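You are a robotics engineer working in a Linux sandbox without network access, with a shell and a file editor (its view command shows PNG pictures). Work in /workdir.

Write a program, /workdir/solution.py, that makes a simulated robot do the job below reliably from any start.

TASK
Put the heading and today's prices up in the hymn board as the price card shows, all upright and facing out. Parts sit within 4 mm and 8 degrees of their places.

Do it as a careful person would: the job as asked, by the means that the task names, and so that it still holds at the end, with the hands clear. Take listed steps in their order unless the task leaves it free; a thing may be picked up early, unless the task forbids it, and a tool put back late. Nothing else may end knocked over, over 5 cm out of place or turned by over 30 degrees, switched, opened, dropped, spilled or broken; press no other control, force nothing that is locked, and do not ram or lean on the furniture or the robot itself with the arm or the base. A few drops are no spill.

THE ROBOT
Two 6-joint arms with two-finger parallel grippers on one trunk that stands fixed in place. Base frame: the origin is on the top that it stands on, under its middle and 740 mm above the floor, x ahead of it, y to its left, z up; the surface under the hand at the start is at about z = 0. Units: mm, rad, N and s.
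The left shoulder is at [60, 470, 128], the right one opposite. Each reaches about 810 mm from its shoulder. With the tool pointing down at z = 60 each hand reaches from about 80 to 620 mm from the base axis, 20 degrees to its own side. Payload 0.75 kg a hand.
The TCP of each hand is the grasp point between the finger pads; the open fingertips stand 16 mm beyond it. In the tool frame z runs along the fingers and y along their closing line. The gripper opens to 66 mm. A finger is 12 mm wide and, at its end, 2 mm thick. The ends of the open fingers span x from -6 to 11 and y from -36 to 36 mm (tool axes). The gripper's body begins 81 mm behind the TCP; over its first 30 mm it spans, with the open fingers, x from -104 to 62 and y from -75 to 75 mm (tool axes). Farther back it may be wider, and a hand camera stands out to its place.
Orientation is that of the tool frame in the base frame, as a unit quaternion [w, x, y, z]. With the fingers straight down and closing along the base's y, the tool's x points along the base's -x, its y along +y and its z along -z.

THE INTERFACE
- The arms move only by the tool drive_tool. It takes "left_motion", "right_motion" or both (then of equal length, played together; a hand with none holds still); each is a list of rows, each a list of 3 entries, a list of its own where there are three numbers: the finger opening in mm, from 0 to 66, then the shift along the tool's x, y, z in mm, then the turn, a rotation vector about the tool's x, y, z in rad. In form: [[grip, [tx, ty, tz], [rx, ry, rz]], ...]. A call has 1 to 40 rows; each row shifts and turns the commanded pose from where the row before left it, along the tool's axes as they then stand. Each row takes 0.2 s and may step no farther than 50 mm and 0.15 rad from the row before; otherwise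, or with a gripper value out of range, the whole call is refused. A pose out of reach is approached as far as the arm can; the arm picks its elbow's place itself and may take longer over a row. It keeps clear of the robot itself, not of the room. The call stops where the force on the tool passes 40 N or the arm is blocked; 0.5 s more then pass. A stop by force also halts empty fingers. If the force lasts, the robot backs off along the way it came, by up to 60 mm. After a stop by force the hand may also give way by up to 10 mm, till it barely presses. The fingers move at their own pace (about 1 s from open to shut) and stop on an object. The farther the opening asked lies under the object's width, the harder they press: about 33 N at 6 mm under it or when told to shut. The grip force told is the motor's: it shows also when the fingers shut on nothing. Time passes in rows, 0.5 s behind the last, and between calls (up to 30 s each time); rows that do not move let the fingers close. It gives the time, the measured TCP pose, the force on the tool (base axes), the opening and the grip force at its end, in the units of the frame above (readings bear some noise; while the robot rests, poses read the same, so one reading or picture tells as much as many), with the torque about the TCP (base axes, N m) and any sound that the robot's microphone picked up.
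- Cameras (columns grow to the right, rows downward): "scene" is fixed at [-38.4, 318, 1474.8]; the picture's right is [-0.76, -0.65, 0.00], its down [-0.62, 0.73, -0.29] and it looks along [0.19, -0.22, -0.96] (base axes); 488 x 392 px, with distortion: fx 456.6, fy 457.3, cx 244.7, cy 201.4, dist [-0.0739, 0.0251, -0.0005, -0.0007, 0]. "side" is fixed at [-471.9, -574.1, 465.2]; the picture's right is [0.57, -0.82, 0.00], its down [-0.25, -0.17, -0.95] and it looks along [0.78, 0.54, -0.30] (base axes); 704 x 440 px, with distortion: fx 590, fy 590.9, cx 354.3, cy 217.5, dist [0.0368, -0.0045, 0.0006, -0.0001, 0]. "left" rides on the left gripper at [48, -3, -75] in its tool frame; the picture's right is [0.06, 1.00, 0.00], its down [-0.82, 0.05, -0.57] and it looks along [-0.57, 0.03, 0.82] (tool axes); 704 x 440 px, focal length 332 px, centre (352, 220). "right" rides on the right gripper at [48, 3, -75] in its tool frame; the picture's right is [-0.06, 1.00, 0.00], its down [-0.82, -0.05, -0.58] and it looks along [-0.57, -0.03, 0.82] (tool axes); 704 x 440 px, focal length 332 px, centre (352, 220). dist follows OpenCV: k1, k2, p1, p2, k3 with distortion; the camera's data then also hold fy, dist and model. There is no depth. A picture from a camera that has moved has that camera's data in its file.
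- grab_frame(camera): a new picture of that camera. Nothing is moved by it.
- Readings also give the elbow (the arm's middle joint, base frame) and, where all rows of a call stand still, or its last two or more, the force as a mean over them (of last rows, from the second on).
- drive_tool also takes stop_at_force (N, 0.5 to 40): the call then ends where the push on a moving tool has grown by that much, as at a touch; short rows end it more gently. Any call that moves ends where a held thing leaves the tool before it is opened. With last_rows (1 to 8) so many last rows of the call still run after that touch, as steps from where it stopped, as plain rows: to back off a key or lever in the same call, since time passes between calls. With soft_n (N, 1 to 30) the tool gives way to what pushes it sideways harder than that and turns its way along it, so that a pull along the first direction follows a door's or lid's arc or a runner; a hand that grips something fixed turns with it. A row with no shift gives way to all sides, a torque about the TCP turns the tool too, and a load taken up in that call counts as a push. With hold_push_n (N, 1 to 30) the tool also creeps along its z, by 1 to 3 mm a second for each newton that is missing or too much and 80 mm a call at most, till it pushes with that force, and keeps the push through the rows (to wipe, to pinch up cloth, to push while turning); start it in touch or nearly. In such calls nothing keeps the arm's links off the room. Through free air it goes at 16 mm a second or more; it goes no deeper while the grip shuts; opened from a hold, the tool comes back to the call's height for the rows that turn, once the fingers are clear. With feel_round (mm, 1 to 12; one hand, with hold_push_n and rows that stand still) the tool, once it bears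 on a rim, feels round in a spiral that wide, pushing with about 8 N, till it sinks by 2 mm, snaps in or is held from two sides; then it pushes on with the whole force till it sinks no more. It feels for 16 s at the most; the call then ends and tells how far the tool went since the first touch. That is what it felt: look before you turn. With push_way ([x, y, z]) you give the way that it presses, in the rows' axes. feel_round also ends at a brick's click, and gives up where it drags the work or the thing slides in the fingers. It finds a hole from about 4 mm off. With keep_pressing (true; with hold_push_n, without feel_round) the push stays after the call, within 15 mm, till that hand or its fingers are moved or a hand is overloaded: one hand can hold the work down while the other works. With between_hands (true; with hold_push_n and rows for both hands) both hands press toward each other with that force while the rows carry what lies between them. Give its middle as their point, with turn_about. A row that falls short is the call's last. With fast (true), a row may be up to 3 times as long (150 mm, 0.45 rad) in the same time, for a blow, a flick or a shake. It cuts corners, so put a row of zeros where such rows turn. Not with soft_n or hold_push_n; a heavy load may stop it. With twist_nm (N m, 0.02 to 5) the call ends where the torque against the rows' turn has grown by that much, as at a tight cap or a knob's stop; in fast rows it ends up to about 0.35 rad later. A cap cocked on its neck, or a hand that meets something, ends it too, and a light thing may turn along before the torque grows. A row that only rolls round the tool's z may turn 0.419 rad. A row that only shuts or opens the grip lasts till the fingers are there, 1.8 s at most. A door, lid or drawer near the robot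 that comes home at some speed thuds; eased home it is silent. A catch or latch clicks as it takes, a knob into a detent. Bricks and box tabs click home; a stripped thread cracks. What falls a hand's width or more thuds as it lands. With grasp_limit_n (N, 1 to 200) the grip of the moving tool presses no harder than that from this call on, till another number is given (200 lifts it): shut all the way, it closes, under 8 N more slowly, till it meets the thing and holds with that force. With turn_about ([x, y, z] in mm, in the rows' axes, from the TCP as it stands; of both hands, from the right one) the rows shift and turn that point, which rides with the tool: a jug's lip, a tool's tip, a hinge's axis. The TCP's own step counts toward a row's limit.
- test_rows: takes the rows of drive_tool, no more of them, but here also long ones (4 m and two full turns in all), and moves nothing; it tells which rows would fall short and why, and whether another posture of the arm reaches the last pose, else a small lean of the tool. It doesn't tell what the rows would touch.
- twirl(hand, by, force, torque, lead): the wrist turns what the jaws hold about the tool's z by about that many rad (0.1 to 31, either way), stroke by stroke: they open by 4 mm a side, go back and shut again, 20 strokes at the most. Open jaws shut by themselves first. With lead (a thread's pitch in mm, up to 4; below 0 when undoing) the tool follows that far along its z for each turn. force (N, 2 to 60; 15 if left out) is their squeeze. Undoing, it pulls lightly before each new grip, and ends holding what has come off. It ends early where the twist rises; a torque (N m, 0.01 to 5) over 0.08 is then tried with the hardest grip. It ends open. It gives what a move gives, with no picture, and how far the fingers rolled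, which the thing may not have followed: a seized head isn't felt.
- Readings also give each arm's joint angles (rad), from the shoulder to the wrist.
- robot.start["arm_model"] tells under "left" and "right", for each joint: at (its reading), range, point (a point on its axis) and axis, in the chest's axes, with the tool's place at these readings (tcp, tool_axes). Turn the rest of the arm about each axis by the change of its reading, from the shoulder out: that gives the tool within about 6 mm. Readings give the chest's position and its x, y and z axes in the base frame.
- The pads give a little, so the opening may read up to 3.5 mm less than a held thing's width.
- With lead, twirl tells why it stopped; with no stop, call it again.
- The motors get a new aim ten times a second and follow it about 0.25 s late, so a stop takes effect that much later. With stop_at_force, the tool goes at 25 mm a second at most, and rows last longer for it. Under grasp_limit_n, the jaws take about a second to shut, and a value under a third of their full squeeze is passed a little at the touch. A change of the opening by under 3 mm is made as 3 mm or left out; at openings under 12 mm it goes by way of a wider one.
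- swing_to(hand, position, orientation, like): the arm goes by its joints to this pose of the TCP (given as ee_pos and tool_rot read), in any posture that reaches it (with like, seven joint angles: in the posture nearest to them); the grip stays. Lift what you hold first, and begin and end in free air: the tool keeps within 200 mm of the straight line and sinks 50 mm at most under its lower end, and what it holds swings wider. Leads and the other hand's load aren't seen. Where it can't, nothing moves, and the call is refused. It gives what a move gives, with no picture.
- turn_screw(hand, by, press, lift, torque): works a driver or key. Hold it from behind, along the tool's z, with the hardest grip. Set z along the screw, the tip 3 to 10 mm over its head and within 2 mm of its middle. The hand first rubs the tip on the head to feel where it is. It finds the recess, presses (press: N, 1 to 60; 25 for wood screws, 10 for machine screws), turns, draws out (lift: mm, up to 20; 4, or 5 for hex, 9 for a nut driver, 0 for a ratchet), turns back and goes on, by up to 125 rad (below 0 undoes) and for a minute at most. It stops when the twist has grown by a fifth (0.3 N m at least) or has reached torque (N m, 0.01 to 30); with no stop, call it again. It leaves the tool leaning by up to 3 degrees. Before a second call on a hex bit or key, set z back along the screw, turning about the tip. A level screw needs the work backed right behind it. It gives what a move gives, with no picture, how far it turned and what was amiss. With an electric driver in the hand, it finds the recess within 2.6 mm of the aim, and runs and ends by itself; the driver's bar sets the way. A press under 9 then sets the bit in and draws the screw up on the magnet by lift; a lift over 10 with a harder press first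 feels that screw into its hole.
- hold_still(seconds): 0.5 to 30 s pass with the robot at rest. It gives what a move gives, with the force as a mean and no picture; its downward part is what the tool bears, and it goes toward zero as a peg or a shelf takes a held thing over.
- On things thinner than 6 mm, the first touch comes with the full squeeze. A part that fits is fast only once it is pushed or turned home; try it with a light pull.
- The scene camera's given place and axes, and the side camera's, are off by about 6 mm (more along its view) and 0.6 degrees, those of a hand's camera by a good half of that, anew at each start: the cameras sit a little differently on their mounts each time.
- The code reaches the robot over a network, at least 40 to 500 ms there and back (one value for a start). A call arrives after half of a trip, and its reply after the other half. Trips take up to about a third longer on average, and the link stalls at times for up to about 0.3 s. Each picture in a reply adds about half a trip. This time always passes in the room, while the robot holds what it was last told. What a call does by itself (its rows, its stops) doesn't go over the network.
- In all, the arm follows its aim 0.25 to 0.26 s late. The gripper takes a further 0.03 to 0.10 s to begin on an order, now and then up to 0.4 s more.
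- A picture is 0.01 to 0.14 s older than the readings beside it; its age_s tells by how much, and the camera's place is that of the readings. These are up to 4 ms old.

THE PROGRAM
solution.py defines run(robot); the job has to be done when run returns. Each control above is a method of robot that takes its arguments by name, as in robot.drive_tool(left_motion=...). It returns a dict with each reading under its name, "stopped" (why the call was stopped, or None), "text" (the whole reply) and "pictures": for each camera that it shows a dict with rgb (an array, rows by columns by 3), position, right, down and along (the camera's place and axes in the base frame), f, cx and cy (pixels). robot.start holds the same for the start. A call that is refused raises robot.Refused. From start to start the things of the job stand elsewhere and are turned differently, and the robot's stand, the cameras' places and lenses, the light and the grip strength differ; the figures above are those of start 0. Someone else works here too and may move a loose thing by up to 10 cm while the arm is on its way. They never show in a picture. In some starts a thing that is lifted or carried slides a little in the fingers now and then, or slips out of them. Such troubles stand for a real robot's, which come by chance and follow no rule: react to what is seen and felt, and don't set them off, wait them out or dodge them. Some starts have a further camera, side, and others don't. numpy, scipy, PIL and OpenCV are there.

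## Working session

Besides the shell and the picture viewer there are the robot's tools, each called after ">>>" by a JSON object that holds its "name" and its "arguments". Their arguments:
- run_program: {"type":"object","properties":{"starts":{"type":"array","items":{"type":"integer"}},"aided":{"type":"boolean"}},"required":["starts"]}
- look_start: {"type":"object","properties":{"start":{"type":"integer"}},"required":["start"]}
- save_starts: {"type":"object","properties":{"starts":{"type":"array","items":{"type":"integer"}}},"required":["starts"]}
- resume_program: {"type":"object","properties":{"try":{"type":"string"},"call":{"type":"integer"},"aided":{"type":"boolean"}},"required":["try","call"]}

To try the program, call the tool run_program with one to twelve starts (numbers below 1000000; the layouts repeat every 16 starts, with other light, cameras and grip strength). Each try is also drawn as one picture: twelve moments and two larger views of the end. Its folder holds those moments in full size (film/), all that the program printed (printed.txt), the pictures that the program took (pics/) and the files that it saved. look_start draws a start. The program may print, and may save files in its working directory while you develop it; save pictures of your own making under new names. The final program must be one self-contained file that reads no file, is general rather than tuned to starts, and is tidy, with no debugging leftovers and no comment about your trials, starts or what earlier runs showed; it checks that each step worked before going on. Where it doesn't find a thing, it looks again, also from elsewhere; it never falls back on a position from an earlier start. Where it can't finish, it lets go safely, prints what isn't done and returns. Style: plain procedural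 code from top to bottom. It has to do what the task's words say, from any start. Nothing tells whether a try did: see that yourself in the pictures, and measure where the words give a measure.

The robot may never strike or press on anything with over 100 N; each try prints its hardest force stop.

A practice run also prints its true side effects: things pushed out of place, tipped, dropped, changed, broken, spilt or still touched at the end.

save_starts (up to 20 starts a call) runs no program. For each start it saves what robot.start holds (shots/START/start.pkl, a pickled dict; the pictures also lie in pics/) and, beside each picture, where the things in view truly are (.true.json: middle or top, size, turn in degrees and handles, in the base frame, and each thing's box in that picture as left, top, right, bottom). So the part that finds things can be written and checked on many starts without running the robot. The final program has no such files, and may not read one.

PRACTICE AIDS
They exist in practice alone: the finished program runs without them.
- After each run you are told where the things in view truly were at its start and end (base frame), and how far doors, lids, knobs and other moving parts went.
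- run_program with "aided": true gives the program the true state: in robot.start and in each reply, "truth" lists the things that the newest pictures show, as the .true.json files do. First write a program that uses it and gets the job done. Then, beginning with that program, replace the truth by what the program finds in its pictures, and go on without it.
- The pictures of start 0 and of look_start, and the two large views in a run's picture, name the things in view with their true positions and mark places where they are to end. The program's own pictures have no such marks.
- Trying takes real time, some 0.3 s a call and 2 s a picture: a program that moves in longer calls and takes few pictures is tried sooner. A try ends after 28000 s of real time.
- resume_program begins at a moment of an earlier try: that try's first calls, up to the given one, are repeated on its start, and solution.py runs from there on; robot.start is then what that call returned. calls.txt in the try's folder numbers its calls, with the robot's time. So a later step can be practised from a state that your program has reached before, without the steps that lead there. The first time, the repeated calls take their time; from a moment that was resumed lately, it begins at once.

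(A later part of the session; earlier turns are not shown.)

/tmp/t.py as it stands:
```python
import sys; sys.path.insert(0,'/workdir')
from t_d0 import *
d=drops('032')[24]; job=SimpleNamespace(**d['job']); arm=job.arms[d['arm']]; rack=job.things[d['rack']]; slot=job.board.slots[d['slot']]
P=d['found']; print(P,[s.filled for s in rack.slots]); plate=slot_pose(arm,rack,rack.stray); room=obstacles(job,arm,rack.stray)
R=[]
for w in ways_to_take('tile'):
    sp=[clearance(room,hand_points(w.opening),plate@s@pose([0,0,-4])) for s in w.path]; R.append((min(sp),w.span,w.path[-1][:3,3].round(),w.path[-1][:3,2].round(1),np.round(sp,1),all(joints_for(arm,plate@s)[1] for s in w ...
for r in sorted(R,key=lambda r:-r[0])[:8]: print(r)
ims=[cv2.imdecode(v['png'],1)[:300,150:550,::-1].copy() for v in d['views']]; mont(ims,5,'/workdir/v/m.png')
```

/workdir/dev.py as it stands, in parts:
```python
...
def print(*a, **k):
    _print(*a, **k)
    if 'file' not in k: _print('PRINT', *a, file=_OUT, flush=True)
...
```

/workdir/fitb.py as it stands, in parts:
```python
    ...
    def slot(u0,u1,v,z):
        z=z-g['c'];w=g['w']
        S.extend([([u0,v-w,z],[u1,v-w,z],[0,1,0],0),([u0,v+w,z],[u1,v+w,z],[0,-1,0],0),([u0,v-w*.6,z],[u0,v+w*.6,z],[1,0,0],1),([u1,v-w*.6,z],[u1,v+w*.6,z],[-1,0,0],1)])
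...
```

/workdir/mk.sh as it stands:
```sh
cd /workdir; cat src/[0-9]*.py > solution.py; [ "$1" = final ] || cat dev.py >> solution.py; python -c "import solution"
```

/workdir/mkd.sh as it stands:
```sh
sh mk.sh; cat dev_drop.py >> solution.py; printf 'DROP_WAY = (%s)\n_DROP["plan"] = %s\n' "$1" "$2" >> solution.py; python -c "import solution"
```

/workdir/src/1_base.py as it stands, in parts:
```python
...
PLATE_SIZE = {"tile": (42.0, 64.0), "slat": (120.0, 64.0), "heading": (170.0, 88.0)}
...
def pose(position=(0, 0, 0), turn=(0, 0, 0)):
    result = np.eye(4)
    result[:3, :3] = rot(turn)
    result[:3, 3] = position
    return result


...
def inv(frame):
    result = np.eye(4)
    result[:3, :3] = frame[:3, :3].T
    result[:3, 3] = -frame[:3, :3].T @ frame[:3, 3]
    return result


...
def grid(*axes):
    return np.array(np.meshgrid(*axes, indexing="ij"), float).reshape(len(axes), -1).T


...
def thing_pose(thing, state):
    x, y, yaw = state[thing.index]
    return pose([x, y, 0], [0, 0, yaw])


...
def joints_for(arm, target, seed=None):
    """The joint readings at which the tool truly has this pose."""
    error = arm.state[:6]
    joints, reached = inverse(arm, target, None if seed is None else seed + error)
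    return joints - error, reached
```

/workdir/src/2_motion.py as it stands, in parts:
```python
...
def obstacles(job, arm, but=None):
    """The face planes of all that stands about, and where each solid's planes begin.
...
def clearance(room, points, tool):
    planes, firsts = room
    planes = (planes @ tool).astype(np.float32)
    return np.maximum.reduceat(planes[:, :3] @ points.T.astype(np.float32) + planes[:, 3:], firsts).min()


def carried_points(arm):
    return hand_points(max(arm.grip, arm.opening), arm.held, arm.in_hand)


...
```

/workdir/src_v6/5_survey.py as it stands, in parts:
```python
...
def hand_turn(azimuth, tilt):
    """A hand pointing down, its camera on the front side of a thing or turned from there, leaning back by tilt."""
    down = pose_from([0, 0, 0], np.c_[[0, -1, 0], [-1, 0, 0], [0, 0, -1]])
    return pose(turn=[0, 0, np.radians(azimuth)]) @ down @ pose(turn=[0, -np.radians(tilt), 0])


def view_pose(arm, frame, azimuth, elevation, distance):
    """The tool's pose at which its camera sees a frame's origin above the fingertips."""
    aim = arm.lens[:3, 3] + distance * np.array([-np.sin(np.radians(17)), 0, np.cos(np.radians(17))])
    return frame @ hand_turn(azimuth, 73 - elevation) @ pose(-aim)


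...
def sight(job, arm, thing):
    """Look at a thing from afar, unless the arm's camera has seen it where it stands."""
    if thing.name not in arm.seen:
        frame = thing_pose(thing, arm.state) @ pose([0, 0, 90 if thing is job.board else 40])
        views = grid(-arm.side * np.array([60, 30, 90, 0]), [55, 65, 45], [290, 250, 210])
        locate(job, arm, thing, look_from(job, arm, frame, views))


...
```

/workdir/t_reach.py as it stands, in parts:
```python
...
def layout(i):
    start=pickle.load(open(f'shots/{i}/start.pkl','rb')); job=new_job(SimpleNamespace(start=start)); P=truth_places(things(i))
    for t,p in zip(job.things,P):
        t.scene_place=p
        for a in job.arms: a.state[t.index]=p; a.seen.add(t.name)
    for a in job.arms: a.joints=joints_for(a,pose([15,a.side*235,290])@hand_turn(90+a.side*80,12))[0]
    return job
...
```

>>> {"name": "run_program", "arguments": {"starts": [136,141,142,143], "aided": true}}

```text
start 136: the program ran to its end; ended at 2398 s after 1328 calls; force stops 0; side effects: none; picture: runs/033_start136/film.png
truly, at the start (base frame, mm): hymn board middle [309.0, -59.0, 111.0], turned -94.0 degrees; heading board middle [383.0, 269.0, 50.0], turned -89.0 degrees; tea slat middle [333.0, 268.0, 38.0], turned -89.0 degrees; number eight tile middle [333.0, -294.0, 38.0], turned -83.0 degrees; number zero tile middle [281.0, -361.0, 38.0], turned -83.0 degrees; coffee slat middle [183.0, 267.0, 38.0], turned -89.0 degrees; number nine tile middle [229.0, -428.0, 38.0], turned -83.0 degrees; number five tile middle [340.0, -353.0, 38.0], turned -83.0 degrees; doughnut slat middle [283.0, 268.0, 38.0], turned -89.0 degrees; number six tile middle [274.0, -301.0, 38.0], turned -83.0 degrees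; number five tile middle [214.0, -308.0, 38.0], turned -83.0 degrees; number two tile middle [348.0, -413.0, 38.0], turned -83.0 degrees; number three tile middle [221.0, -368.0, 38.0], turned -83.0 degrees; number rack middle [281.0, -361.0, 9.0], turned -83.0 degrees; number seven tile middle [288.0, -420.0, 38.0], turned -83.0 degrees; slat rack middle [283.0, 268.0, 9.0], turned -89.0 degrees
truly, at the end (base frame, mm): hymn board middle [309.0, -59.0, 111.0], turned -94.0 degrees; heading board middle [387.0, 264.0, 56.0], turned -89.0 degrees; tea slat middle [339.0, 11.0, 148.0], turned -94.0 degrees; number eight tile middle [333.0, -85.0, 148.0], turned -94.0 degrees; number zero tile middle [330.0, -137.0, 148.0], turned -93.0 degrees; coffee slat middle [289.0, 14.0, 96.0], turned -94.0 degrees; number nine tile middle [283.0, -83.0, 96.0], turned -93.0 degrees; number five tile middle [280.0, -134.0, 96.0], turned -93.0 degrees; doughnut slat middle [239.0, 18.0, 44.0], turned -94.0 degrees; number six tile middle [233.0, -79.0, 44.0], turned -93.0 degrees; number five tile middle [230.0, -130.0, 44.0], turned -94.0 degrees; cocoa slat middle [236.0, 268.0, 38.0], turned -89.0 degrees; number three tile middle [220.0, -368.0, 38.0], turned -83.0 degrees; slat rack middle [286.0, 269.0, 9.0], turned -89.0 degrees; number rack middle [279.0, -361.0, 9.0], turned -83.0 degrees; number seven tile middle [287.0, -421.0, 38.0], turned -83.0 degrees
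place: the plate doesn't go into its slot
place: the left arm has no way to a good view
place: the left arm has no way to a good view
place: the left arm has no way to a good view
place failed again and again
place: the plate doesn't go into its slot
place: the left arm has no way to a good view
place: the left arm has no way to a good view
place: the left arm has no way to a good view
place failed again and again
place: the plate doesn't go into its slot
place: the left arm has no way to a good view
place: the left arm has no way to a good view
place: the left arm has no way to a good view
place failed again and again
place: the plate doesn't go into its slot
place: the left arm has no way to a good view
place: the left arm has no way to a good view
place: the left arm has no way to a good view
place failed again and again
place: the plate doesn't go into its slot
place: the left arm has no way to a good view
place: the left arm has no way to a good view
place: the left arm has no way to a good view
place failed again and again
Not done: the heading

start 141: the program ran to its end; ended at 2715 s after 1232 calls; force stops 0; side effects: none; picture: runs/033_start141/film.png
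truly, at the start (base frame, mm): hymn board middle [282.0, 50.0, 111.0], turned -95.0 degrees; heading board middle [433.0, 333.0, 50.0], turned -98.0 degrees; tea slat middle [384.0, 340.0, 38.0], turned -98.0 degrees; number eight tile middle [383.0, -210.0, 38.0], turned -83.0 degrees; number zero tile middle [331.0, -278.0, 38.0], turned -83.0 degrees; coffee slat middle [235.0, 361.0, 38.0], turned -98.0 degrees; number nine tile middle [279.0, -345.0, 38.0], turned -83.0 degrees; number five tile middle [390.0, -270.0, 38.0], turned -83.0 degrees; doughnut slat middle [334.0, 347.0, 38.0], turned -98.0 degrees; number six tile middle [323.0, -218.0, 38.0], turned -83.0 degrees; number five tile middle [264.0, -226.0, 38.0], turned -83.0 degrees; number three tile middle [271.0, -285.0, 38.0], turned -83.0 degrees; number rack middle [331.0, -278.0, 9.0], turned -83.0 degrees; number seven tile middle [339.0, -337.0, 38.0], turned -83.0 degrees; number two tile middle [398.0, -329.0, 38.0], turned -83.0 degrees; cocoa slat middle [285.0, 354.0, 38.0], turned -98.0 degrees
truly, at the end (base frame, mm): hymn board middle [282.0, 50.0, 111.0], turned -95.0 degrees; heading board middle [432.0, 325.0, 50.0], turned -100.0 degrees; tea slat middle [313.0, 121.0, 148.0], turned -95.0 degrees; number eight tile middle [304.0, 23.0, 148.0], turned -95.0 degrees; number zero tile middle [300.0, -29.0, 148.0], turned -95.0 degrees; coffee slat middle [263.0, 124.0, 96.0], turned -95.0 degrees; number nine tile middle [255.0, 27.0, 96.0], turned -95.0 degrees; number five tile middle [201.0, -19.0, 44.0], turned -95.0 degrees; doughnut slat middle [213.0, 129.0, 44.0], turned -95.0 degrees; number six tile middle [205.0, 33.0, 44.0], turned -95.0 degrees; number five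 tile middle [250.0, -24.0, 96.0], turned -95.0 degrees; number three tile middle [270.0, -287.0, 38.0], turned -82.0 degrees; cocoa slat middle [284.0, 350.0, 38.0], turned -100.0 degrees; number seven tile middle [337.0, -338.0, 38.0], turned -82.0 degrees; number rack middle [329.0, -279.0, 9.0], turned -82.0 degrees; slat rack middle [334.0, 342.0, 9.0], turned -100.0 degrees
place: the plate doesn't go into its slot
place: the left arm has no way to a good view
place: the left arm has no way to a good view
place: the left arm has no way to a good view
place failed again and again
place: the plate doesn't go into its slot
place: the left arm has no way to a good view
place: the left arm has no way to a good view
place: the left arm has no way to a good view
place failed again and again
place: the plate doesn't go into its slot
place: the left arm has no way to a good view
place: the left arm has no way to a good view
place: the left arm has no way to a good view
place failed again and again
place: the plate doesn't go into its slot
place: the left arm has no way to a good view
place: the left arm has no way to a good view
place: the left arm has no way to a good view
place failed again and again
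Not done: the heading

start 142: the program ran to its end; ended at 785 s after 497 calls; force stops 0; side effects: none; picture: runs/033_start142/film.png
truly, at the start (base frame, mm): hymn board middle [249.0, -3.0, 111.0], turned -92.0 degrees; heading board middle [373.0, 338.0, 50.0], turned -72.0 degrees; tea slat middle [325.0, 323.0, 38.0], turned -72.0 degrees; number eight tile middle [261.0, -229.0, 38.0], turned -56.0 degrees; number zero tile middle [244.0, -312.0, 38.0], turned -56.0 degrees; coffee slat middle [182.0, 277.0, 38.0], turned -72.0 degrees; number nine tile middle [228.0, -395.0, 38.0], turned -56.0 degrees; number five tile middle [294.0, -279.0, 38.0], turned -56.0 degrees; doughnut slat middle [278.0, 308.0, 38.0], turned -72.0 degrees; number six tile middle [211.0, -262.0, 38.0], turned -56.0 degrees; number five tile middle [161.0, -296.0, 38.0], turned -56.0 degrees; number two tile middle [328.0, -329.0, 38.0], turned -56.0 degrees; number seven tile middle [278.0, -362.0, 38.0], turned -56.0 degrees; number rack middle [244.0, -312.0, 9.0], turned -56.0 degrees; number three tile middle [195.0, -345.0, 38.0], turned -56.0 degrees; price card middle [592.0, -336.0, 133.0], turned -89.0 degrees
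truly, at the end (base frame, mm): hymn board middle [249.0, -3.0, 111.0], turned -92.0 degrees; heading board middle [324.0, -5.0, 212.0], turned -92.0 degrees; tea slat middle [276.0, 68.0, 148.0], turned -92.0 degrees; number eight tile middle [273.0, -29.0, 148.0], turned -91.0 degrees; number zero tile middle [272.0, -80.0, 148.0], turned -92.0 degrees; coffee slat middle [226.0, 70.0, 96.0], turned -92.0 degrees; number nine tile middle [223.0, -27.0, 96.0], turned -91.0 degrees; number five tile middle [172.0, -78.0, 44.0], turned -91.0 degrees; doughnut slat middle [176.0, 70.0, 44.0], turned -92.0 degrees; number six tile middle [173.0, -25.0, 44.0], turned -92.0 degrees; number five tile middle [222.0, -80.0, 96.0], turned -91.0 degrees; number three tile middle [193.0, -346.0, 38.0], turned -56.0 degrees; cocoa slat middle [230.0, 293.0, 38.0], turned -72.0 degrees; number rack middle [243.0, -313.0, 9.0], turned -56.0 degrees; number seven tile middle [277.0, -363.0, 38.0], turned -56.0 degrees; slat rack middle [278.0, 308.0, 9.0], turned -72.0 degrees
The heading and all prices are up.

start 143: the program ran to its end; ended at 3101 s after 1360 calls; force stops 0; side effects: none; picture: runs/033_start143/film.png
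truly, at the start (base frame, mm): hymn board middle [297.0, 59.0, 111.0], turned -85.0 degrees; heading board middle [451.0, 396.0, 50.0], turned -81.0 degrees; tea slat middle [401.0, 388.0, 38.0], turned -81.0 degrees; number eight tile middle [387.0, -207.0, 38.0], turned -82.0 degrees; number zero tile middle [336.0, -275.0, 38.0], turned -82.0 degrees; coffee slat middle [253.0, 364.0, 38.0], turned -81.0 degrees; number nine tile middle [285.0, -342.0, 38.0], turned -82.0 degrees; number five tile middle [395.0, -267.0, 38.0], turned -82.0 degrees; doughnut slat middle [352.0, 380.0, 38.0], turned -81.0 degrees; number six tile middle [328.0, -215.0, 38.0], turned -82.0 degrees; number five tile middle [268.0, -224.0, 38.0], turned -82.0 degrees; number three tile middle [276.0, -283.0, 38.0], turned -82.0 degrees; number rack middle [336.0, -275.0, 9.0], turned -82.0 degrees; number seven tile middle [344.0, -334.0, 38.0], turned -82.0 degrees; number two tile middle [403.0, -326.0, 38.0], turned -82.0 degrees; cocoa slat middle [303.0, 372.0, 38.0], turned -81.0 degrees
truly, at the end (base frame, mm): hymn board middle [297.0, 59.0, 111.0], turned -85.0 degrees; heading board middle [451.0, 394.0, 50.0], turned -81.0 degrees; tea slat middle [315.0, 134.0, 148.0], turned -85.0 degrees; number eight tile middle [325.0, 36.0, 148.0], turned -85.0 degrees; number zero tile middle [330.0, -15.0, 148.0], turned -84.0 degrees; coffee slat middle [266.0, 128.0, 96.0], turned -84.0 degrees; number nine tile middle [275.0, 31.0, 96.0], turned -85.0 degrees; number five tile middle [280.0, -20.0, 96.0], turned -84.0 degrees; doughnut slat middle [216.0, 124.0, 44.0], turned -85.0 degrees; number six tile middle [226.0, 27.0, 44.0], turned -85.0 degrees; number five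 tile middle [230.0, -25.0, 44.0], turned -85.0 degrees; number three tile middle [275.0, -284.0, 38.0], turned -83.0 degrees; cocoa slat middle [303.0, 372.0, 38.0], turned -81.0 degrees; number seven tile middle [342.0, -335.0, 38.0], turned -82.0 degrees; number rack middle [334.0, -276.0, 9.0], turned -83.0 degrees
place: the plate doesn't go into its slot
place: the left arm has no way to a good view
place: the left arm has no way to a good view
place: the left arm has no way to a good view
place failed again and again
place: the plate doesn't go into its slot
place: the left arm has no way to a good view
place: the left arm has no way to a good view
place: the left arm has no way to a good view
place failed again and again
place: the plate doesn't go into its slot
place: the left arm has no way to a good view
place: the left arm has no way to a good view
place: the left arm has no way to a good view
place failed again and again
place: the plate doesn't go into its slot
place: the left arm has no way to a good view
place: the left arm has no way to a good view
place: the left arm has no way to a good view
place failed again and again
place: the plate doesn't go into its slot
place: the left arm has no way to a good view
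place: the left arm has no way to a good view
place: the left arm has no way to a good view
place failed again and again
Not done: the heading
```

```bash
cd /workdir && for s in 136 141 142 143; do echo "## $s"; grep -E "FORCED|passed|taken" runs/033_start$s/dev.txt | uniq | cut -c1-150| head -12; done; awk '/FORCED heading/{f=1} f' runs/033_start136/dev.txt | grep -E "NOTE|plate#|track|PRINT|SETTLE|HELD" | head -50 | cut -c1-170
```

```text
## 136
PRINT FORCED handover 1
PRINT taken [ 0. -0. 32.] [-0.5 -0.  -0.9] op 4.8 er six tile e[0. 1. 1.] tilt 0/0 call 68
PRINT  passed [12.  0.  8.] [0.5 0.  0.9] er six tile e[2. 1. 0.] tilt 73/73 call 85
PRINT  passed [ 0.  0. 52.] [-0.1  0.  -1. ] er six tile e[-0.  1.  1.] tilt 86/86 call 102
PRINT FORCED handover 3
PRINT taken [ 0. -0. 32.] [-0.5 -0.  -0.9] op 4.8 coffee slat e[-0. -3.  3.] tilt 0/0 call 364
PRINT  passed [-51.   0.  32.] [ 1.  0. -0.] coffee slat e[-0.  2.  3.] tilt 41/40 call 381
PRINT  passed [ 0.  0. 46.] [ 0.1  0.  -1. ] coffee slat e[-1.  1.  5.] tilt 51/51 call 398
PRINT FORCED heading 50 55 True
## 141
PRINT FORCED handover 7
PRINT taken [ 0. -0. 32.] [-0.5 -0.  -0.9] op 4.9  eight tile e[-1.  2.  3.] tilt 0/0 call 210
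PRINT  passed [12.  0.  8.] [0.5 0.  0.9]  eight tile e[ 1. -1.  2.] tilt 85/85 call 227
PRINT  passed [ 0.  0. 52.] [-0.3  0.  -0.9]  eight tile e[3. 3. 2.] tilt 79/80 call 244
PRINT FORCED handover 3
PRINT taken [ 0. -0. 32.] [-0.5 -0.  -0.9] op 4.9 coffee slat e[ 1. -1. -4.] tilt 1/0 call 379
PRINT  passed [-51.   0.  32.] [ 1.  0. -0.] coffee slat e[ 2.  2. -4.] tilt 41/39 call 396
PRINT  passed [ 0.  0. 46.] [ 0.1  0.  -1. ] coffee slat e[-1.  2. -3.] tilt 53/50 call 413
PRINT FORCED heading 50 55 True
## 142
PRINT FORCED handover 7
PRINT taken [ 0. -0. 32.] [-0.5 -0.  -0.9] op 4.9  eight tile e[ 3.  3. -2.] tilt 3/0 call 205
PRINT  passed [12.  0.  8.] [0.5 0.  0.9]  eight tile e[ 4.  0. -3.] tilt 87/85 call 222
PRINT  passed [ 0.  0. 52.] [-0.1  0.  -1. ]  eight tile e[ 4.  2. -6.] tilt 81/77 call 239
PRINT FORCED handover 3
PRINT taken [ 0.  0. 32.] [ 0.  0. -1.] op 4.9 coffee slat e[ 0. -3.  1.] tilt 0/0 call 360
PRINT  passed [-51.   0.  32.] [ 1.  0. -0.] coffee slat e[-0.  2.  1.] tilt 45/45 call 377
PRINT  passed [ 0.  0. 46.] [ 0.1  0.  -1. ] coffee slat e[ 0.  0. -1.] tilt 51/51 call 394
PRINT FORCED heading 25 55 True
## 143
PRINT FORCED handover 3
PRINT taken [ 0.  0. 32.] [ 0.  0. -1.] op 4.8 coffee slat e[-1. -4.  1.] tilt 0/0 call 345
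PRINT  passed [-51.   0.  32.] [ 1.  0. -0.] coffee slat e[2. 0. 3.] tilt 46/45 call 362
PRINT  passed [ 0.  0. 46.] [ 0.1  0.  -1. ] coffee slat e[-1. -1.  4.] tilt 51/50 call 379
PRINT FORCED heading 50 55 True
PRINT FORCED heading 50 55 True
  track#116 left slat rack 0 True share 1.00 n 111 sur 0.9 at [-50.  102.9 143.7] jump [-0.2  1.5 -0. ] [ 0.2 -0.   0.2]
   SETTLE None 2 0.91
  track#117 left slat rack 0 True share 0.92 n 231 sur 1.0 at [-50.8 100.9  50.9] jump [-0.1  0.4  0. ] [ 0.1 -0.  -0.1]
  track#118 right hymn board 0 True share 0.99 n 392 sur 0.4 at [ 82.2 -91.4 336.3] jump [ 0.1 -0.2  0. ] [0. 0. 0.]
  track#119 right hymn board 0 True share 0.99 n 390 sur 0.8 at [ 82.4 -91.3 335.8] jump [-0.  -0.2 -0.2] [ 0. -0.  0.]
  plate#120 True share 0.98 n 165 [-0.7 -1.4] 0.3 heading board true-est [-0.3 -0.8  0.6] tilt 0/0.4
  track#121 left hymn board 0 True share 1.00 n 208 sur 0.8 at [-49.1  72.1 240. ] jump [ 0.5 -0.6 -1. ] [-0.3 -0.   0. ]
    HELD heading board true-est [-0.4  0.1  1.3] yaw 0 tilt 4
   SETTLE heading 2 0.72
   NOTE corner [6.2 1.1 1.2] [ 5.6  0.7 15.5] F [-1.2  1.4 11.6]
   NOTE end [-0.4 -1.3  1.8] [-1.  -2.2 15.9] F [6.  7.1 3.8]
   NOTE upright [-1.  -0.7 -3. ] [-1.   0.7 -0.7] F [-4.4 -5.3  1.5]
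   NOTE down [ 0.7  0.5 -3.1] [0.6 1.3 1.1] F [-4.2 -4.4 10.3]
   NOTE relax [ 0.4  0.4 -3.5] [ 0.3  1.3 -0.7] F [-7.1 -6.9  4.9]
  track#122 right hymn board 0 True share 0.98 n 229 sur 0.7 at [ 83.1 -90.9 335.6] jump [0.2 0.3 0.3] [ 0.   0.  -0.1]
  plate#123 True share 0.99 n 164 [-0.1  1.1] 0.2 heading board true-est [-0.8 -0.4  0.7] tilt 1/0.9
  track#124 right hymn board 0 True share 0.99 n 394 sur 1.6 at [ 83.  -91.2 335.6] jump [-0.3 -0.4 -0. ] [0.  0.  0.1]
  plate#125 True share 0.98 n 164 [0.1 0.3] -0.1 heading board true-est [-0.7  0.3  0.2] tilt 0/0.1
  track#126 left hymn board 0 True share 0.99 n 189 sur 0.8 at [-48.4  75.3 239.1] jump [-0.  -0.3 -0.2] [-0.   0.   0.1]
    HELD heading board true-est [-0.2 -0.1 -0.4] yaw -0 tilt 4
   SETTLE heading 4 0.43
   NOTE corner [6.  1.4 3.1] [ 5.4  1.7 18.1] F [-2.4 -0.6  9.5]
   NOTE end [ 2.1 -1.5  4. ] [ 1.3 -2.5 19.8] F [6.6 6.6 4.2]
   NOTE upright [-0.7 -0.3 -2.4] [-0.7 -0.6 -0.8] F [-7.2 -7.2  3.4]
   NOTE down [ 1.5  1.  -0.9] [1.4 0.9 4.5] F [-4.4 -0.5 15.6]
   NOTE relax [ 1.2  0.9 -1.4] [1.2 1.5 2.8] F [-2.5  0.5 11. ]
  track#127 right hymn board 0 True share 0.98 n 243 sur 0.7 at [ 83.4 -90.8 335.8] jump [0.2 0.3 0. ] [-0.  -0.  -0.1]
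  plate#128 True share 0.99 n 163 [0.1 0.3] 0.0 heading board true-est [-0.4  0.8 -0.2] tilt 2/1.8
  track#129 right hymn board 0 True share 0.99 n 393 sur 0.5 at [ 83.4 -90.8 335.7] jump [ 0.  -0.1 -0.1] [ 0. -0.  0.]
  plate#130 True share 0.98 n 164 [-0.1 -0.6] 0.0 heading board true-est [-0.9  0.7  0.4] tilt 0/0.0
  track#131 left hymn board 0 True share 0.99 n 193 sur 0.6 at [-46.6  75.9 240.5] jump [-0.4 -0.2  0. ] [ 0.   0.  -0.1]
    HELD heading board true-est [-0.1  0.6  0.2] yaw 0 tilt 4
   SETTLE heading 7 0.56
   NOTE corner [6.4 1.9 2.6] [ 5.7  2.1 17.3] F [ 0.1  1.2 11.3]
   NOTE end [0.7 0.  2.8] [ 0.1 -1.3 17.3] F [8.1 6.5 2. ]
   NOTE upright [-0.3  0.2 -2.9] [-0.3  0.2 -1.7] F [-4.3 -3.2  2.9]
   NOTE down [ 2.   1.3 -1.7] [1.9 1.7 2.9] F [-4.9 -3.3 12.3]
   NOTE relax [ 1.9  1.  -2. ] [1.8 1.5 1.6] F [-5.  -2.9 10.5]
  track#132 right hymn board 0 True share 0.98 n 232 sur 0.6 at [ 83.6 -90.7 336.1] jump [0.  0.1 0.1] [-0.  0. -0.]
  plate#133 True share 0.98 n 165 [0.7 0.7] 0.1 heading board true-est [-1.   0.5 -0.8] tilt 1/1.3
  track#134 right hymn board 0 True share 0.99 n 390 sur 0.8 at [ 83.5 -90.8 336.1] jump [-0.1 -0.1 -0.2] [-0. -0.  0.]
  plate#135 True share 0.98 n 162 [-0.  -0.5] 0.1 heading board true-est [-1.3  0.7 -0.5] tilt 1/0.4
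  track#136 left hymn board 0 True share 1.00 n 194 sur 0.5 at [-49.8  73.8 241.4] jump [-0.5  0.2  0.1] [ 0.  -0.1  0. ]
    HELD heading board true-est [-0.5  0.3 -0.2] yaw -0 tilt 4
   SETTLE heading 8 1.33
   NOTE corner [5.1 0.9 3.6] [ 4.5  1.4 17.9] F [-0.6  0.6 11. ]
   NOTE end [ 0.7 -0.7  4.2] [ 0.1 -0.5 19. ] F [7.5 6.8 4.7]
   NOTE upright [-1.  -0.2 -2.1] [-1.  -0.1 -1.1] F [-5.2 -4.9 -0.2]
   NOTE down [ 0.9  1.4 -0.8] [0.9 2.4 3.5] F [-4.1 -1.9 12.3]
```

```bash
cd /workdir && cat > t_sight.py <<'E'
from t_reach import *
for i in range(16):
    try: job=layout(i)
    except KeyError: continue
    out=[]
    for si,ai,aside,depth,tilt in ((9,0,0,40,5),(9,0,0,40,30),(9,0,0,40,45),(9,0,25,40,55),(6,0,0,24,30),(7,1,0,12,20)):
        arm=job.arms[ai]; slot=job.board.slots[si]
        for k,s in enumerate(job.board.slots): s.filled=(k<si and s.kind=='tile') if ai==1 else (s.kind=='tile' or k<si)
        arm.held=slot.kind; arm.grip=arm.opening=5; arm.in_hand=inv(pose([-arm.side*aside,0,PLATE_SIZE[slot.kind][1]-depth])@hand_turn(-arm.side*90,tilt)); arm.seen.clear()
        room,pts=obstacles(job,arm),carried_points(arm); o=''
        for thing in (job.board,[job.slats,job.tiles][ai]):
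          frame=thing_pose(thing,arm.state)@pose([0,0,90 if thing is job.board else 40])
          for ds in ([290,250,210],[340],[390]):
            T=[view_pose(arm,frame,*v) for v in grid(-arm.side*np.array([60,30,90,0]),[55,65,45],ds)]
            o+='%d/'%sum(clearance(room,pts,t)>25 and joints_for(arm,t)[1] for t in T)
          o+=' '
        out.append(o); arm.held=None
    print(i,out,flush=True)
E
OMP_NUM_THREADS=1 python t_sight.py
```

```text
0 ['11/11/9/ 28/11/12/ ', '6/11/9/ 24/12/12/ ', '6/11/9/ 19/12/12/ ', '0/10/9/ 12/12/12/ ', '17/12/9/ 24/12/12/ ', '20/8/6/ 28/11/11/ ']
1 ['9/7/6/ 29/12/12/ ', '5/7/6/ 24/12/12/ ', '4/7/6/ 20/12/12/ ', '0/5/6/ 12/12/12/ ', '15/7/6/ 24/12/12/ ', '23/12/9/ 28/12/11/ ']
2 ['11/12/10/ 29/12/12/ ', '6/11/10/ 24/12/12/ ', '6/11/10/ 20/12/12/ ', '0/10/10/ 12/12/12/ ', '17/12/10/ 24/12/12/ ', '20/8/6/ 28/12/12/ ']
3 ['11/12/10/ 27/11/11/ ', '6/12/10/ 22/12/11/ ', '6/12/10/ 19/12/11/ ', '0/10/10/ 11/12/11/ ', '17/12/10/ 23/12/11/ ', '13/6/6/ 28/12/12/ ']
4 ['11/11/10/ 26/11/11/ ', '6/11/10/ 22/12/11/ ', '6/11/10/ 18/12/11/ ', '0/9/10/ 11/12/11/ ', '17/11/10/ 23/12/11/ ', '14/6/6/ 28/12/12/ ']
5 ['11/12/12/ 25/10/11/ ', '6/12/12/ 21/12/11/ ', '6/12/12/ 18/12/11/ ', '0/10/12/ 10/12/11/ ', '17/12/12/ 22/12/11/ ', '10/5/4/ 28/12/12/ ']
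6 ['10/11/10/ 29/12/12/ ', '6/11/9/ 24/12/12/ ', '7/11/9/ 20/12/12/ ', '0/9/10/ 12/12/12/ ', '17/11/10/ 24/12/12/ ', '21/7/6/ 28/12/11/ ']
7 ['10/11/9/ 27/11/11/ ', '4/11/9/ 22/12/11/ ', '5/11/9/ 19/12/11/ ', '0/9/9/ 11/12/11/ ', '15/11/9/ 23/12/11/ ', '11/5/4/ 28/11/11/ ']
8 ['6/6/6/ 28/12/12/ ', '5/6/6/ 24/12/12/ ', '4/6/6/ 20/12/12/ ', '0/4/6/ 12/12/12/ ', '11/6/6/ 24/12/12/ ', '23/12/10/ 28/12/10/ ']
9 ['11/12/11/ 27/11/11/ ', '6/12/11/ 22/12/11/ ', '6/12/11/ 19/12/11/ ', '0/10/11/ 11/12/11/ ', '17/12/11/ 23/12/11/ ', '16/7/6/ 28/12/11/ ']
10 ['6/6/6/ 26/11/11/ ', '4/6/6/ 21/12/11/ ', '3/6/6/ 18/12/11/ ', '0/4/6/ 11/11/11/ ', '11/6/6/ 23/12/11/ ', '23/12/11/ 28/11/11/ ']
11 ['11/11/9/ 27/11/11/ ', '6/11/9/ 22/12/11/ ', '6/11/9/ 19/12/11/ ', '0/9/9/ 11/12/11/ ', '17/11/9/ 23/12/11/ ', '15/7/7/ 28/11/10/ ']
12 ['7/7/6/ 29/12/12/ ', '3/7/6/ 24/12/12/ ', '3/7/6/ 20/12/12/ ', '0/5/6/ 12/12/12/ ', '11/7/6/ 24/12/12/ ', '23/12/11/ 28/12/11/ ']
13 ['11/12/11/ 29/12/12/ ', '6/12/11/ 24/12/12/ ', '6/12/11/ 20/12/12/ ', '0/10/11/ 12/12/12/ ', '17/12/11/ 24/12/12/ ', '16/6/6/ 28/12/12/ ']
14 ['11/10/8/ 28/11/11/ ', '6/10/8/ 23/12/11/ ', '7/10/8/ 19/12/11/ ', '0/9/8/ 11/12/11/ ', '17/11/8/ 24/12/11/ ', '23/10/8/ 27/11/11/ ']
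15 ['11/12/10/ 29/12/12/ ', '6/12/10/ 24/12/12/ ', '7/12/10/ 20/12/12/ ', '0/10/10/ 12/12/12/ ', '17/12/10/ 24/12/12/ ', '17/6/6/ 28/12/12/ ']
```

```bash
cd /workdir && sed -i 's/\[55, 65, 45\], \[290, 250, 210\])/[55, 65, 45], [290, 250, 210, 340])/' src/5_survey.py && sed -i "s/^P=d\['found'\]; print/P=d['found']; rack.stray=SimpleNamespace(kind='tile',frame=P,filled=True); print/" /tmp/t.py && OMP_NUM_THREADS=1 python /tmp/t.py
```

```text
[[ 0.9  -0.01 -0.43 35.6 ]
 [ 0.43  0.    0.9  11.78]
 [-0.01 -1.    0.01 21.35]
 [ 0.    0.    0.    1.  ]] [True, True, True, False, True, True, True, False, True]
(np.float32(-1.5028069), 42.0, array([  0., -12.,  51.]), array([ 0. ,  0.8, -0.6]), array([19.2, 11.6,  4.8, -1.5, -1.5, -1.5], dtype=float32), True)
(np.float32(-1.5028071), 42.0, array([ 0., -9., 56.]), array([ 0. ,  0.8, -0.6]), array([19.2, 10.8,  3.4, -1.5, -1.5, -1.5], dtype=float32), True)
(np.float32(-1.6704216), 42.0, array([  0., -11.,  19.]), array([ 0. ,  1. , -0.3]), array([18.4, -0.7, -1.7, -1.6, -1.6, -1.6], dtype=float32), True)
(np.float32(-1.8060627), 42.0, array([  0., -13.,  13.]), array([ 0. ,  1. , -0.3]), array([18.4,  0.3, -1.7, -1.8, -1.8, -1.8], dtype=float32), True)
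(np.float32(-1.9262924), 42.0, array([ 0., -5., 53.]), array([ 0. ,  0.8, -0.6]), array([17.6,  9.7,  2.3, -1.9, -1.9, -1.9], dtype=float32), True)
(np.float32(-1.9262928), 42.0, array([ 0., -8., 48.]), array([ 0. ,  0.8, -0.6]), array([17.6, 12.1,  2.3, -1.9, -1.9, -1.9], dtype=float32), True)
(np.float32(-1.9315605), 64.0, array([10., -9., 29.]), array([-0.6,  0.8, -0. ]), array([20.9, 16. ,  9.4,  3.2,  2.8, -1.9], dtype=float32), True)
(np.float32(-1.9565964), 42.0, array([ 0., -8., 29.]), array([ 0.,  1., -0.]), array([17.3,  0.3, -2. , -1.9, -1.9, -1.9], dtype=float32), True)
```

View /workdir/v/m.png

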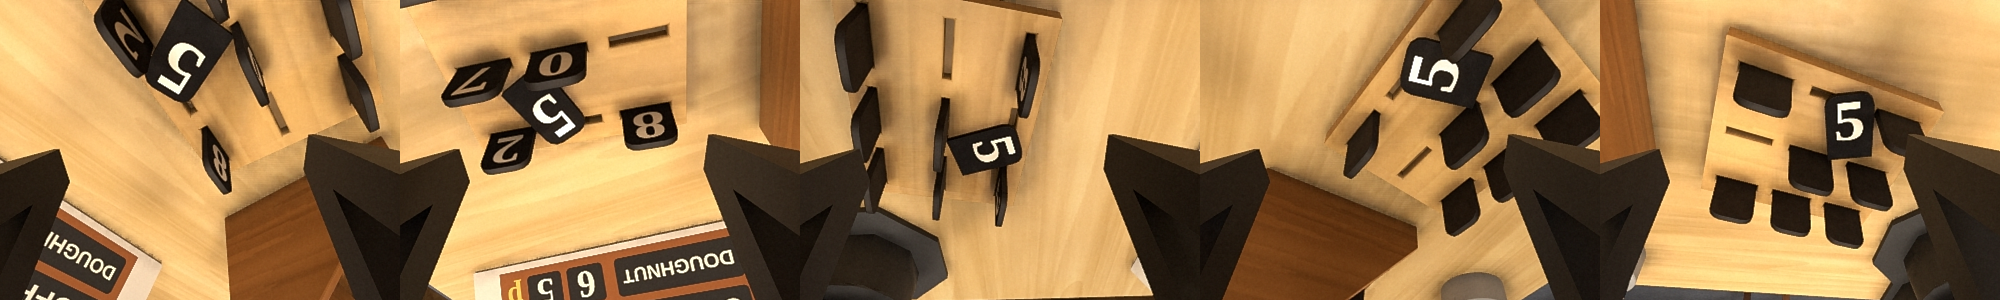

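```bash
cd /workdir && sh mkd.sh "170, 330" "{4,8}" && tail -3 solution.py
```

```text
    _send0(job, arm, [arm.command] * 2)
DROP_WAY = (170, 330)
_DROP["plan"] = {4,8}
```

>>> {"name": "run_program", "arguments": {"starts": [144,145,146,148,149,150], "aided": true}}

```text
start 144: the program ran to its end; ended at 970 s after 597 calls; force stops 0; side effects: none; picture: runs/034_start144/film.png
truly, at the start (base frame, mm): hymn board middle [247.0, 48.0, 111.0], turned -90.0 degrees; heading board middle [422.0, 336.0, 50.0], turned -116.0 degrees; tea slat middle [377.0, 358.0, 38.0], turned -116.0 degrees; number eight tile middle [297.0, -199.0, 38.0], turned -75.0 degrees; number zero tile middle [254.0, -272.0, 38.0], turned -75.0 degrees; coffee slat middle [242.0, 424.0, 38.0], turned -116.0 degrees; number nine tile middle [211.0, -345.0, 38.0], turned -75.0 degrees; number five tile middle [312.0, -257.0, 38.0], turned -75.0 degrees; doughnut slat middle [332.0, 380.0, 38.0], turned -116.0 degrees; number six tile middle [239.0, -214.0, 38.0], turned -75.0 degrees; number five tile middle [181.0, -229.0, 38.0], turned -75.0 degrees; number two tile middle [327.0, -315.0, 38.0], turned -75.0 degrees; number rack middle [254.0, -272.0, 9.0], turned -75.0 degrees; number three tile middle [196.0, -287.0, 38.0], turned -75.0 degrees; number seven tile middle [269.0, -330.0, 38.0], turned -75.0 degrees; price card middle [546.0, -309.0, 133.0], turned -108.0 degrees
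truly, at the end (base frame, mm): hymn board middle [247.0, 48.0, 111.0], turned -90.0 degrees; heading board middle [322.0, 48.0, 212.0], turned -90.0 degrees; tea slat middle [272.0, 120.0, 148.0], turned -90.0 degrees; number eight tile middle [271.0, 22.0, 148.0], turned -90.0 degrees; number zero tile middle [271.0, -29.0, 148.0], turned -90.0 degrees; coffee slat middle [221.0, 119.0, 96.0], turned -90.0 degrees; number nine tile middle [222.0, 23.0, 96.0], turned -90.0 degrees; number five tile middle [222.0, -30.0, 96.0], turned -90.0 degrees; doughnut slat middle [171.0, 120.0, 44.0], turned -90.0 degrees; number six tile middle [172.0, 23.0, 44.0], turned -90.0 degrees; number five tile middle [172.0, -30.0, 44.0], turned -90.0 degrees; number three tile middle [195.0, -288.0, 38.0], turned -75.0 degrees; number seven tile middle [268.0, -331.0, 38.0], turned -75.0 degrees; number rack middle [253.0, -273.0, 9.0], turned -75.0 degrees; number two tile middle [326.0, -316.0, 38.0], turned -75.0 degrees; cocoa slat middle [287.0, 402.0, 38.0], turned -116.0 degrees
it slipped out of the fingers
it slipped out of the fingers
The heading and all prices are up.

start 145: the program ran to its end; ended at 1749 s after 914 calls; force stops 0; side effects: none; picture: runs/034_start145/film.png
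truly, at the start (base frame, mm): hymn board middle [253.0, -49.0, 111.0], turned -94.0 degrees; heading board middle [378.0, 243.0, 50.0], turned -89.0 degrees; tea slat middle [328.0, 242.0, 38.0], turned -89.0 degrees; number eight tile middle [363.0, -295.0, 38.0], turned -91.0 degrees; number zero tile middle [302.0, -354.0, 38.0], turned -91.0 degrees; coffee slat middle [178.0, 239.0, 38.0], turned -89.0 degrees; number nine tile middle [241.0, -413.0, 38.0], turned -91.0 degrees; number five tile middle [362.0, -355.0, 38.0], turned -91.0 degrees; doughnut slat middle [278.0, 241.0, 38.0], turned -89.0 degrees; number six tile middle [303.0, -294.0, 38.0], turned -91.0 degrees; number five tile middle [243.0, -293.0, 38.0], turned -91.0 degrees; number three tile middle [242.0, -353.0, 38.0], turned -91.0 degrees; number seven tile middle [301.0, -414.0, 38.0], turned -91.0 degrees; number two tile middle [361.0, -415.0, 38.0], turned -91.0 degrees; number rack middle [302.0, -354.0, 9.0], turned -91.0 degrees; cocoa slat middle [228.0, 240.0, 38.0], turned -89.0 degrees
truly, at the end (base frame, mm): hymn board middle [253.0, -49.0, 111.0], turned -94.0 degrees; heading board middle [327.0, -53.0, 212.0], turned -94.0 degrees; tea slat middle [283.0, 21.0, 148.0], turned -94.0 degrees; number eight tile middle [276.0, -75.0, 148.0], turned -94.0 degrees; number zero tile middle [272.0, -128.0, 148.0], turned -94.0 degrees; coffee slat middle [233.0, 24.0, 96.0], turned -94.0 degrees; number nine tile middle [226.0, -72.0, 96.0], turned -94.0 degrees; number five tile middle [337.0, -396.0, 39.0], turned 108.0 degrees; doughnut slat middle [183.0, 28.0, 44.0], turned -94.0 degrees; number six tile middle [176.0, -69.0, 44.0], turned -94.0 degrees; number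 five tile middle [172.0, -120.0, 44.0], turned -94.0 degrees; cocoa slat middle [228.0, 240.0, 38.0], turned -89.0 degrees; number three tile middle [243.0, -353.0, 38.0], turned -91.0 degrees; slat rack middle [278.0, 241.0, 9.0], turned -89.0 degrees; number rack middle [303.0, -354.0, 9.0], turned -91.0 degrees; number seven tile middle [302.0, -414.0, 38.0], turned -91.0 degrees
it slipped out of the fingers
fetch: there is no room to take the plate
fetch: there is no room to take the plate
fetch: there is no room to take the plate
fetch: there is no room to take the plate
fetch failed again and again
fetch: there is no room to take the plate
fetch: there is no room to take the plate
fetch: there is no room to take the plate
fetch: there is no room to take the plate
fetch failed again and again
fetch: there is no room to take the plate
fetch: there is no room to take the plate
fetch: there is no room to take the plate
fetch: there is no room to take the plate
fetch failed again and again
fetch: there is no room to take the plate
fetch: there is no room to take the plate
fetch: there is no room to take the plate
fetch: there is no room to take the plate
fetch failed again and again
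it slipped out of the fingers
Not done: the middle row's second digit

start 146: the program ran to its end; ended at 1067 s after 623 calls; force stops 0; side effects: none; picture: runs/034_start146/film.png
truly, at the start (base frame, mm): hymn board middle [264.0, 46.0, 111.0], turned -91.0 degrees; heading board middle [525.0, 355.0, 50.0], turned -90.0 degrees; tea slat middle [475.0, 355.0, 38.0], turned -90.0 degrees; number eight tile middle [311.0, -179.0, 38.0], turned -67.0 degrees; number zero tile middle [279.0, -258.0, 38.0], turned -67.0 degrees; coffee slat middle [325.0, 355.0, 38.0], turned -90.0 degrees; number nine tile middle [248.0, -336.0, 38.0], turned -67.0 degrees; number five tile middle [335.0, -234.0, 38.0], turned -67.0 degrees; doughnut slat middle [425.0, 355.0, 38.0], turned -90.0 degrees; number six tile middle [256.0, -203.0, 38.0], turned -67.0 degrees; number five tile middle [201.0, -226.0, 38.0], turned -67.0 degrees; cocoa slat middle [375.0, 355.0, 38.0], turned -90.0 degrees; number three tile middle [224.0, -281.0, 38.0], turned -67.0 degrees; slat rack middle [425.0, 355.0, 9.0], turned -90.0 degrees; number rack middle [279.0, -258.0, 9.0], turned -67.0 degrees; number two tile middle [358.0, -289.0, 38.0], turned -67.0 degrees
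truly, at the end (base frame, mm): hymn board middle [264.0, 46.0, 111.0], turned -91.0 degrees; heading board middle [338.0, 44.0, 212.0], turned -91.0 degrees; tea slat middle [289.0, 117.0, 148.0], turned -91.0 degrees; number eight tile middle [288.0, 20.0, 148.0], turned -91.0 degrees; number zero tile middle [288.0, -31.0, 148.0], turned -91.0 degrees; coffee slat middle [239.0, 117.0, 96.0], turned -91.0 degrees; number nine tile middle [238.0, 21.0, 96.0], turned -91.0 degrees; number five tile middle [237.0, -31.0, 96.0], turned -91.0 degrees; doughnut slat middle [190.0, 119.0, 44.0], turned -91.0 degrees; number six tile middle [188.0, 22.0, 44.0], turned -91.0 degrees; number five tile middle [187.0, -31.0, 44.0], turned -91.0 degrees; number three tile middle [227.0, -280.0, 38.0], turned -67.0 degrees; number rack middle [282.0, -257.0, 9.0], turned -67.0 degrees; number seven tile middle [305.0, -312.0, 38.0], turned -67.0 degrees; number two tile middle [361.0, -288.0, 38.0], turned -67.0 degrees; cocoa slat middle [374.0, 355.0, 38.0], turned -90.0 degrees
it slipped out of the fingers
it slipped out of the fingers
The heading and all prices are up.

start 148: the program ran to its end; ended at 1272 s after 613 calls; force stops 0; side effects: none; picture: runs/034_start148/film.png
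truly, at the start (base frame, mm): hymn board middle [325.0, 55.0, 111.0], turned -86.0 degrees; heading board middle [382.0, 348.0, 50.0], turned -92.0 degrees; tea slat middle [332.0, 350.0, 38.0], turned -92.0 degrees; number eight tile middle [314.0, -237.0, 38.0], turned -115.0 degrees; number zero tile middle [234.0, -265.0, 38.0], turned -115.0 degrees; coffee slat middle [182.0, 355.0, 38.0], turned -92.0 degrees; number nine tile middle [154.0, -294.0, 38.0], turned -115.0 degrees; number five tile middle [288.0, -291.0, 38.0], turned -115.0 degrees; doughnut slat middle [282.0, 351.0, 38.0], turned -92.0 degrees; number six tile middle [260.0, -211.0, 38.0], turned -115.0 degrees; number five tile middle [206.0, -185.0, 38.0], turned -115.0 degrees; number three tile middle [180.0, -240.0, 38.0], turned -115.0 degrees; number rack middle [234.0, -265.0, 9.0], turned -115.0 degrees; number seven tile middle [208.0, -320.0, 38.0], turned -115.0 degrees; number two tile middle [263.0, -345.0, 38.0], turned -115.0 degrees; cocoa slat middle [232.0, 353.0, 38.0], turned -92.0 degrees
truly, at the end (base frame, mm): hymn board middle [247.0, 30.0, 111.0], turned -88.0 degrees; heading board middle [322.0, 32.0, 212.0], turned -88.0 degrees; tea slat middle [269.0, 102.0, 148.0], turned -88.0 degrees; number eight tile middle [273.0, 5.0, 148.0], turned -87.0 degrees; number zero tile middle [276.0, -46.0, 148.0], turned -87.0 degrees; coffee slat middle [219.0, 100.0, 96.0], turned -88.0 degrees; number nine tile middle [223.0, 3.0, 96.0], turned -87.0 degrees; number five tile middle [175.0, -51.0, 44.0], turned -87.0 degrees; doughnut slat middle [169.0, 98.0, 44.0], turned -87.0 degrees; number six tile middle [174.0, 2.0, 44.0], turned -87.0 degrees; number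 five tile middle [226.0, -48.0, 96.0], turned -88.0 degrees; number three tile middle [182.0, -238.0, 38.0], turned -116.0 degrees; number seven tile middle [210.0, -318.0, 38.0], turned -116.0 degrees; cocoa slat middle [231.0, 353.0, 38.0], turned -92.0 degrees; number rack middle [236.0, -264.0, 9.0], turned -116.0 degrees; number two tile middle [264.0, -344.0, 38.0], turned -116.0 degrees
learn_arm: the board has been moved
it slipped out of the fingers
it slipped out of the fingers
The heading and all prices are up.

start 149: the program ran to its end; ended at 1339 s after 716 calls; force stops 0; side effects: none; picture: runs/034_start149/film.png
truly, at the start (base frame, mm): hymn board middle [243.0, 95.0, 111.0], turned -99.0 degrees; heading board middle [407.0, 433.0, 50.0], turned -83.0 degrees; tea slat middle [357.0, 427.0, 38.0], turned -83.0 degrees; number eight tile middle [318.0, -141.0, 38.0], turned -64.0 degrees; number zero tile middle [291.0, -222.0, 38.0], turned -64.0 degrees; coffee slat middle [208.0, 407.0, 38.0], turned -83.0 degrees; number nine tile middle [264.0, -302.0, 38.0], turned -64.0 degrees; number five tile middle [345.0, -195.0, 38.0], turned -64.0 degrees; doughnut slat middle [308.0, 420.0, 38.0], turned -83.0 degrees; number six tile middle [265.0, -168.0, 38.0], turned -64.0 degrees; number five tile middle [211.0, -194.0, 38.0], turned -64.0 degrees; number three tile middle [237.0, -248.0, 38.0], turned -64.0 degrees; number rack middle [291.0, -222.0, 9.0], turned -64.0 degrees; number two tile middle [371.0, -249.0, 38.0], turned -64.0 degrees; number seven tile middle [318.0, -276.0, 38.0], turned -64.0 degrees; cocoa slat middle [258.0, 414.0, 38.0], turned -83.0 degrees
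truly, at the end (base frame, mm): hymn board middle [243.0, 95.0, 111.0], turned -99.0 degrees; heading board middle [317.0, 83.0, 212.0], turned -99.0 degrees; tea slat middle [279.0, 162.0, 148.0], turned -99.0 degrees; number eight tile middle [263.0, 66.0, 148.0], turned -99.0 degrees; number zero tile middle [255.0, 16.0, 148.0], turned -99.0 degrees; coffee slat middle [230.0, 170.0, 96.0], turned -99.0 degrees; number nine tile middle [214.0, 74.0, 96.0], turned -99.0 degrees; number five tile middle [157.0, 32.0, 44.0], turned -99.0 degrees; doughnut slat middle [181.0, 178.0, 44.0], turned -99.0 degrees; number six tile middle [164.0, 82.0, 44.0], turned -99.0 degrees; number five tile middle [205.0, 23.0, 96.0], turned -99.0 degrees; number three tile middle [239.0, -248.0, 38.0], turned -64.0 degrees; cocoa slat middle [256.0, 414.0, 38.0], turned -83.0 degrees; number rack middle [293.0, -221.0, 9.0], turned -64.0 degrees; number seven tile middle [319.0, -275.0, 38.0], turned -64.0 degrees; number two tile middle [373.0, -248.0, 38.0], turned -64.0 degrees
it slipped out of the fingers
it slipped out of the fingers
The heading and all prices are up.

start 150: the program ran to its end; ended at 1917 s after 925 calls; force stops 0; side effects: none; picture: runs/034_start150/film.png
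truly, at the start (base frame, mm): hymn board middle [286.0, 38.0, 111.0], turned -87.0 degrees; heading board middle [528.0, 356.0, 50.0], turned -81.0 degrees; tea slat middle [478.0, 348.0, 38.0], turned -81.0 degrees; number eight tile middle [252.0, -182.0, 38.0], turned -74.0 degrees; number zero tile middle [210.0, -256.0, 38.0], turned -74.0 degrees; coffee slat middle [330.0, 324.0, 38.0], turned -81.0 degrees; number nine tile middle [169.0, -330.0, 38.0], turned -74.0 degrees; number five tile middle [268.0, -240.0, 38.0], turned -74.0 degrees; doughnut slat middle [429.0, 340.0, 38.0], turned -81.0 degrees; number six tile middle [194.0, -199.0, 38.0], turned -74.0 degrees; number five tile middle [137.0, -215.0, 38.0], turned -74.0 degrees; price card middle [527.0, -228.0, 133.0], turned -97.0 degrees; number two tile middle [284.0, -298.0, 38.0], turned -74.0 degrees; cocoa slat middle [380.0, 332.0, 38.0], turned -81.0 degrees; number rack middle [210.0, -256.0, 9.0], turned -74.0 degrees; number seven tile middle [227.0, -314.0, 38.0], turned -74.0 degrees
truly, at the end (base frame, mm): hymn board middle [286.0, 38.0, 111.0], turned -87.0 degrees; heading board middle [362.0, 42.0, 212.0], turned -87.0 degrees; tea slat middle [308.0, 112.0, 148.0], turned -87.0 degrees; number eight tile middle [313.0, 14.0, 148.0], turned -87.0 degrees; number zero tile middle [315.0, -37.0, 148.0], turned -87.0 degrees; coffee slat middle [258.0, 108.0, 96.0], turned -87.0 degrees; number nine tile middle [263.0, 12.0, 96.0], turned -87.0 degrees; number five tile middle [216.0, -42.0, 44.0], turned -87.0 degrees; doughnut slat middle [208.0, 106.0, 44.0], turned -87.0 degrees; number six tile middle [213.0, 10.0, 44.0], turned -87.0 degrees; number five tile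 middle [248.0, -49.0, 58.0], turned -87.0 degrees; number three tile middle [154.0, -272.0, 38.0], turned -75.0 degrees; number seven tile middle [228.0, -314.0, 38.0], turned -75.0 degrees; number rack middle [212.0, -257.0, 9.0], turned -75.0 degrees; number two tile middle [286.0, -299.0, 38.0], turned -75.0 degrees; cocoa slat middle [380.0, 332.0, 38.0], turned -81.0 degrees
it slipped out of the fingers
fetch: there is no room to take the plate
fetch: there is no room to take the plate
fetch: there is no room to take the plate
fetch: there is no room to take the plate
fetch failed again and again
fetch: there is no room to take the plate
fetch: there is no room to take the plate
fetch: there is no room to take the plate
fetch: there is no room to take the plate
fetch failed again and again
fetch: there is no room to take the plate
fetch: there is no room to take the plate
fetch: there is no room to take the plate
fetch: there is no room to take the plate
fetch failed again and again
fetch: there is no room to take the plate
fetch: there is no room to take the plate
fetch: there is no room to take the plate
fetch: there is no room to take the plate
fetch failed again and again
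it slipped out of the fingers
Not done: the middle row's second digit
```

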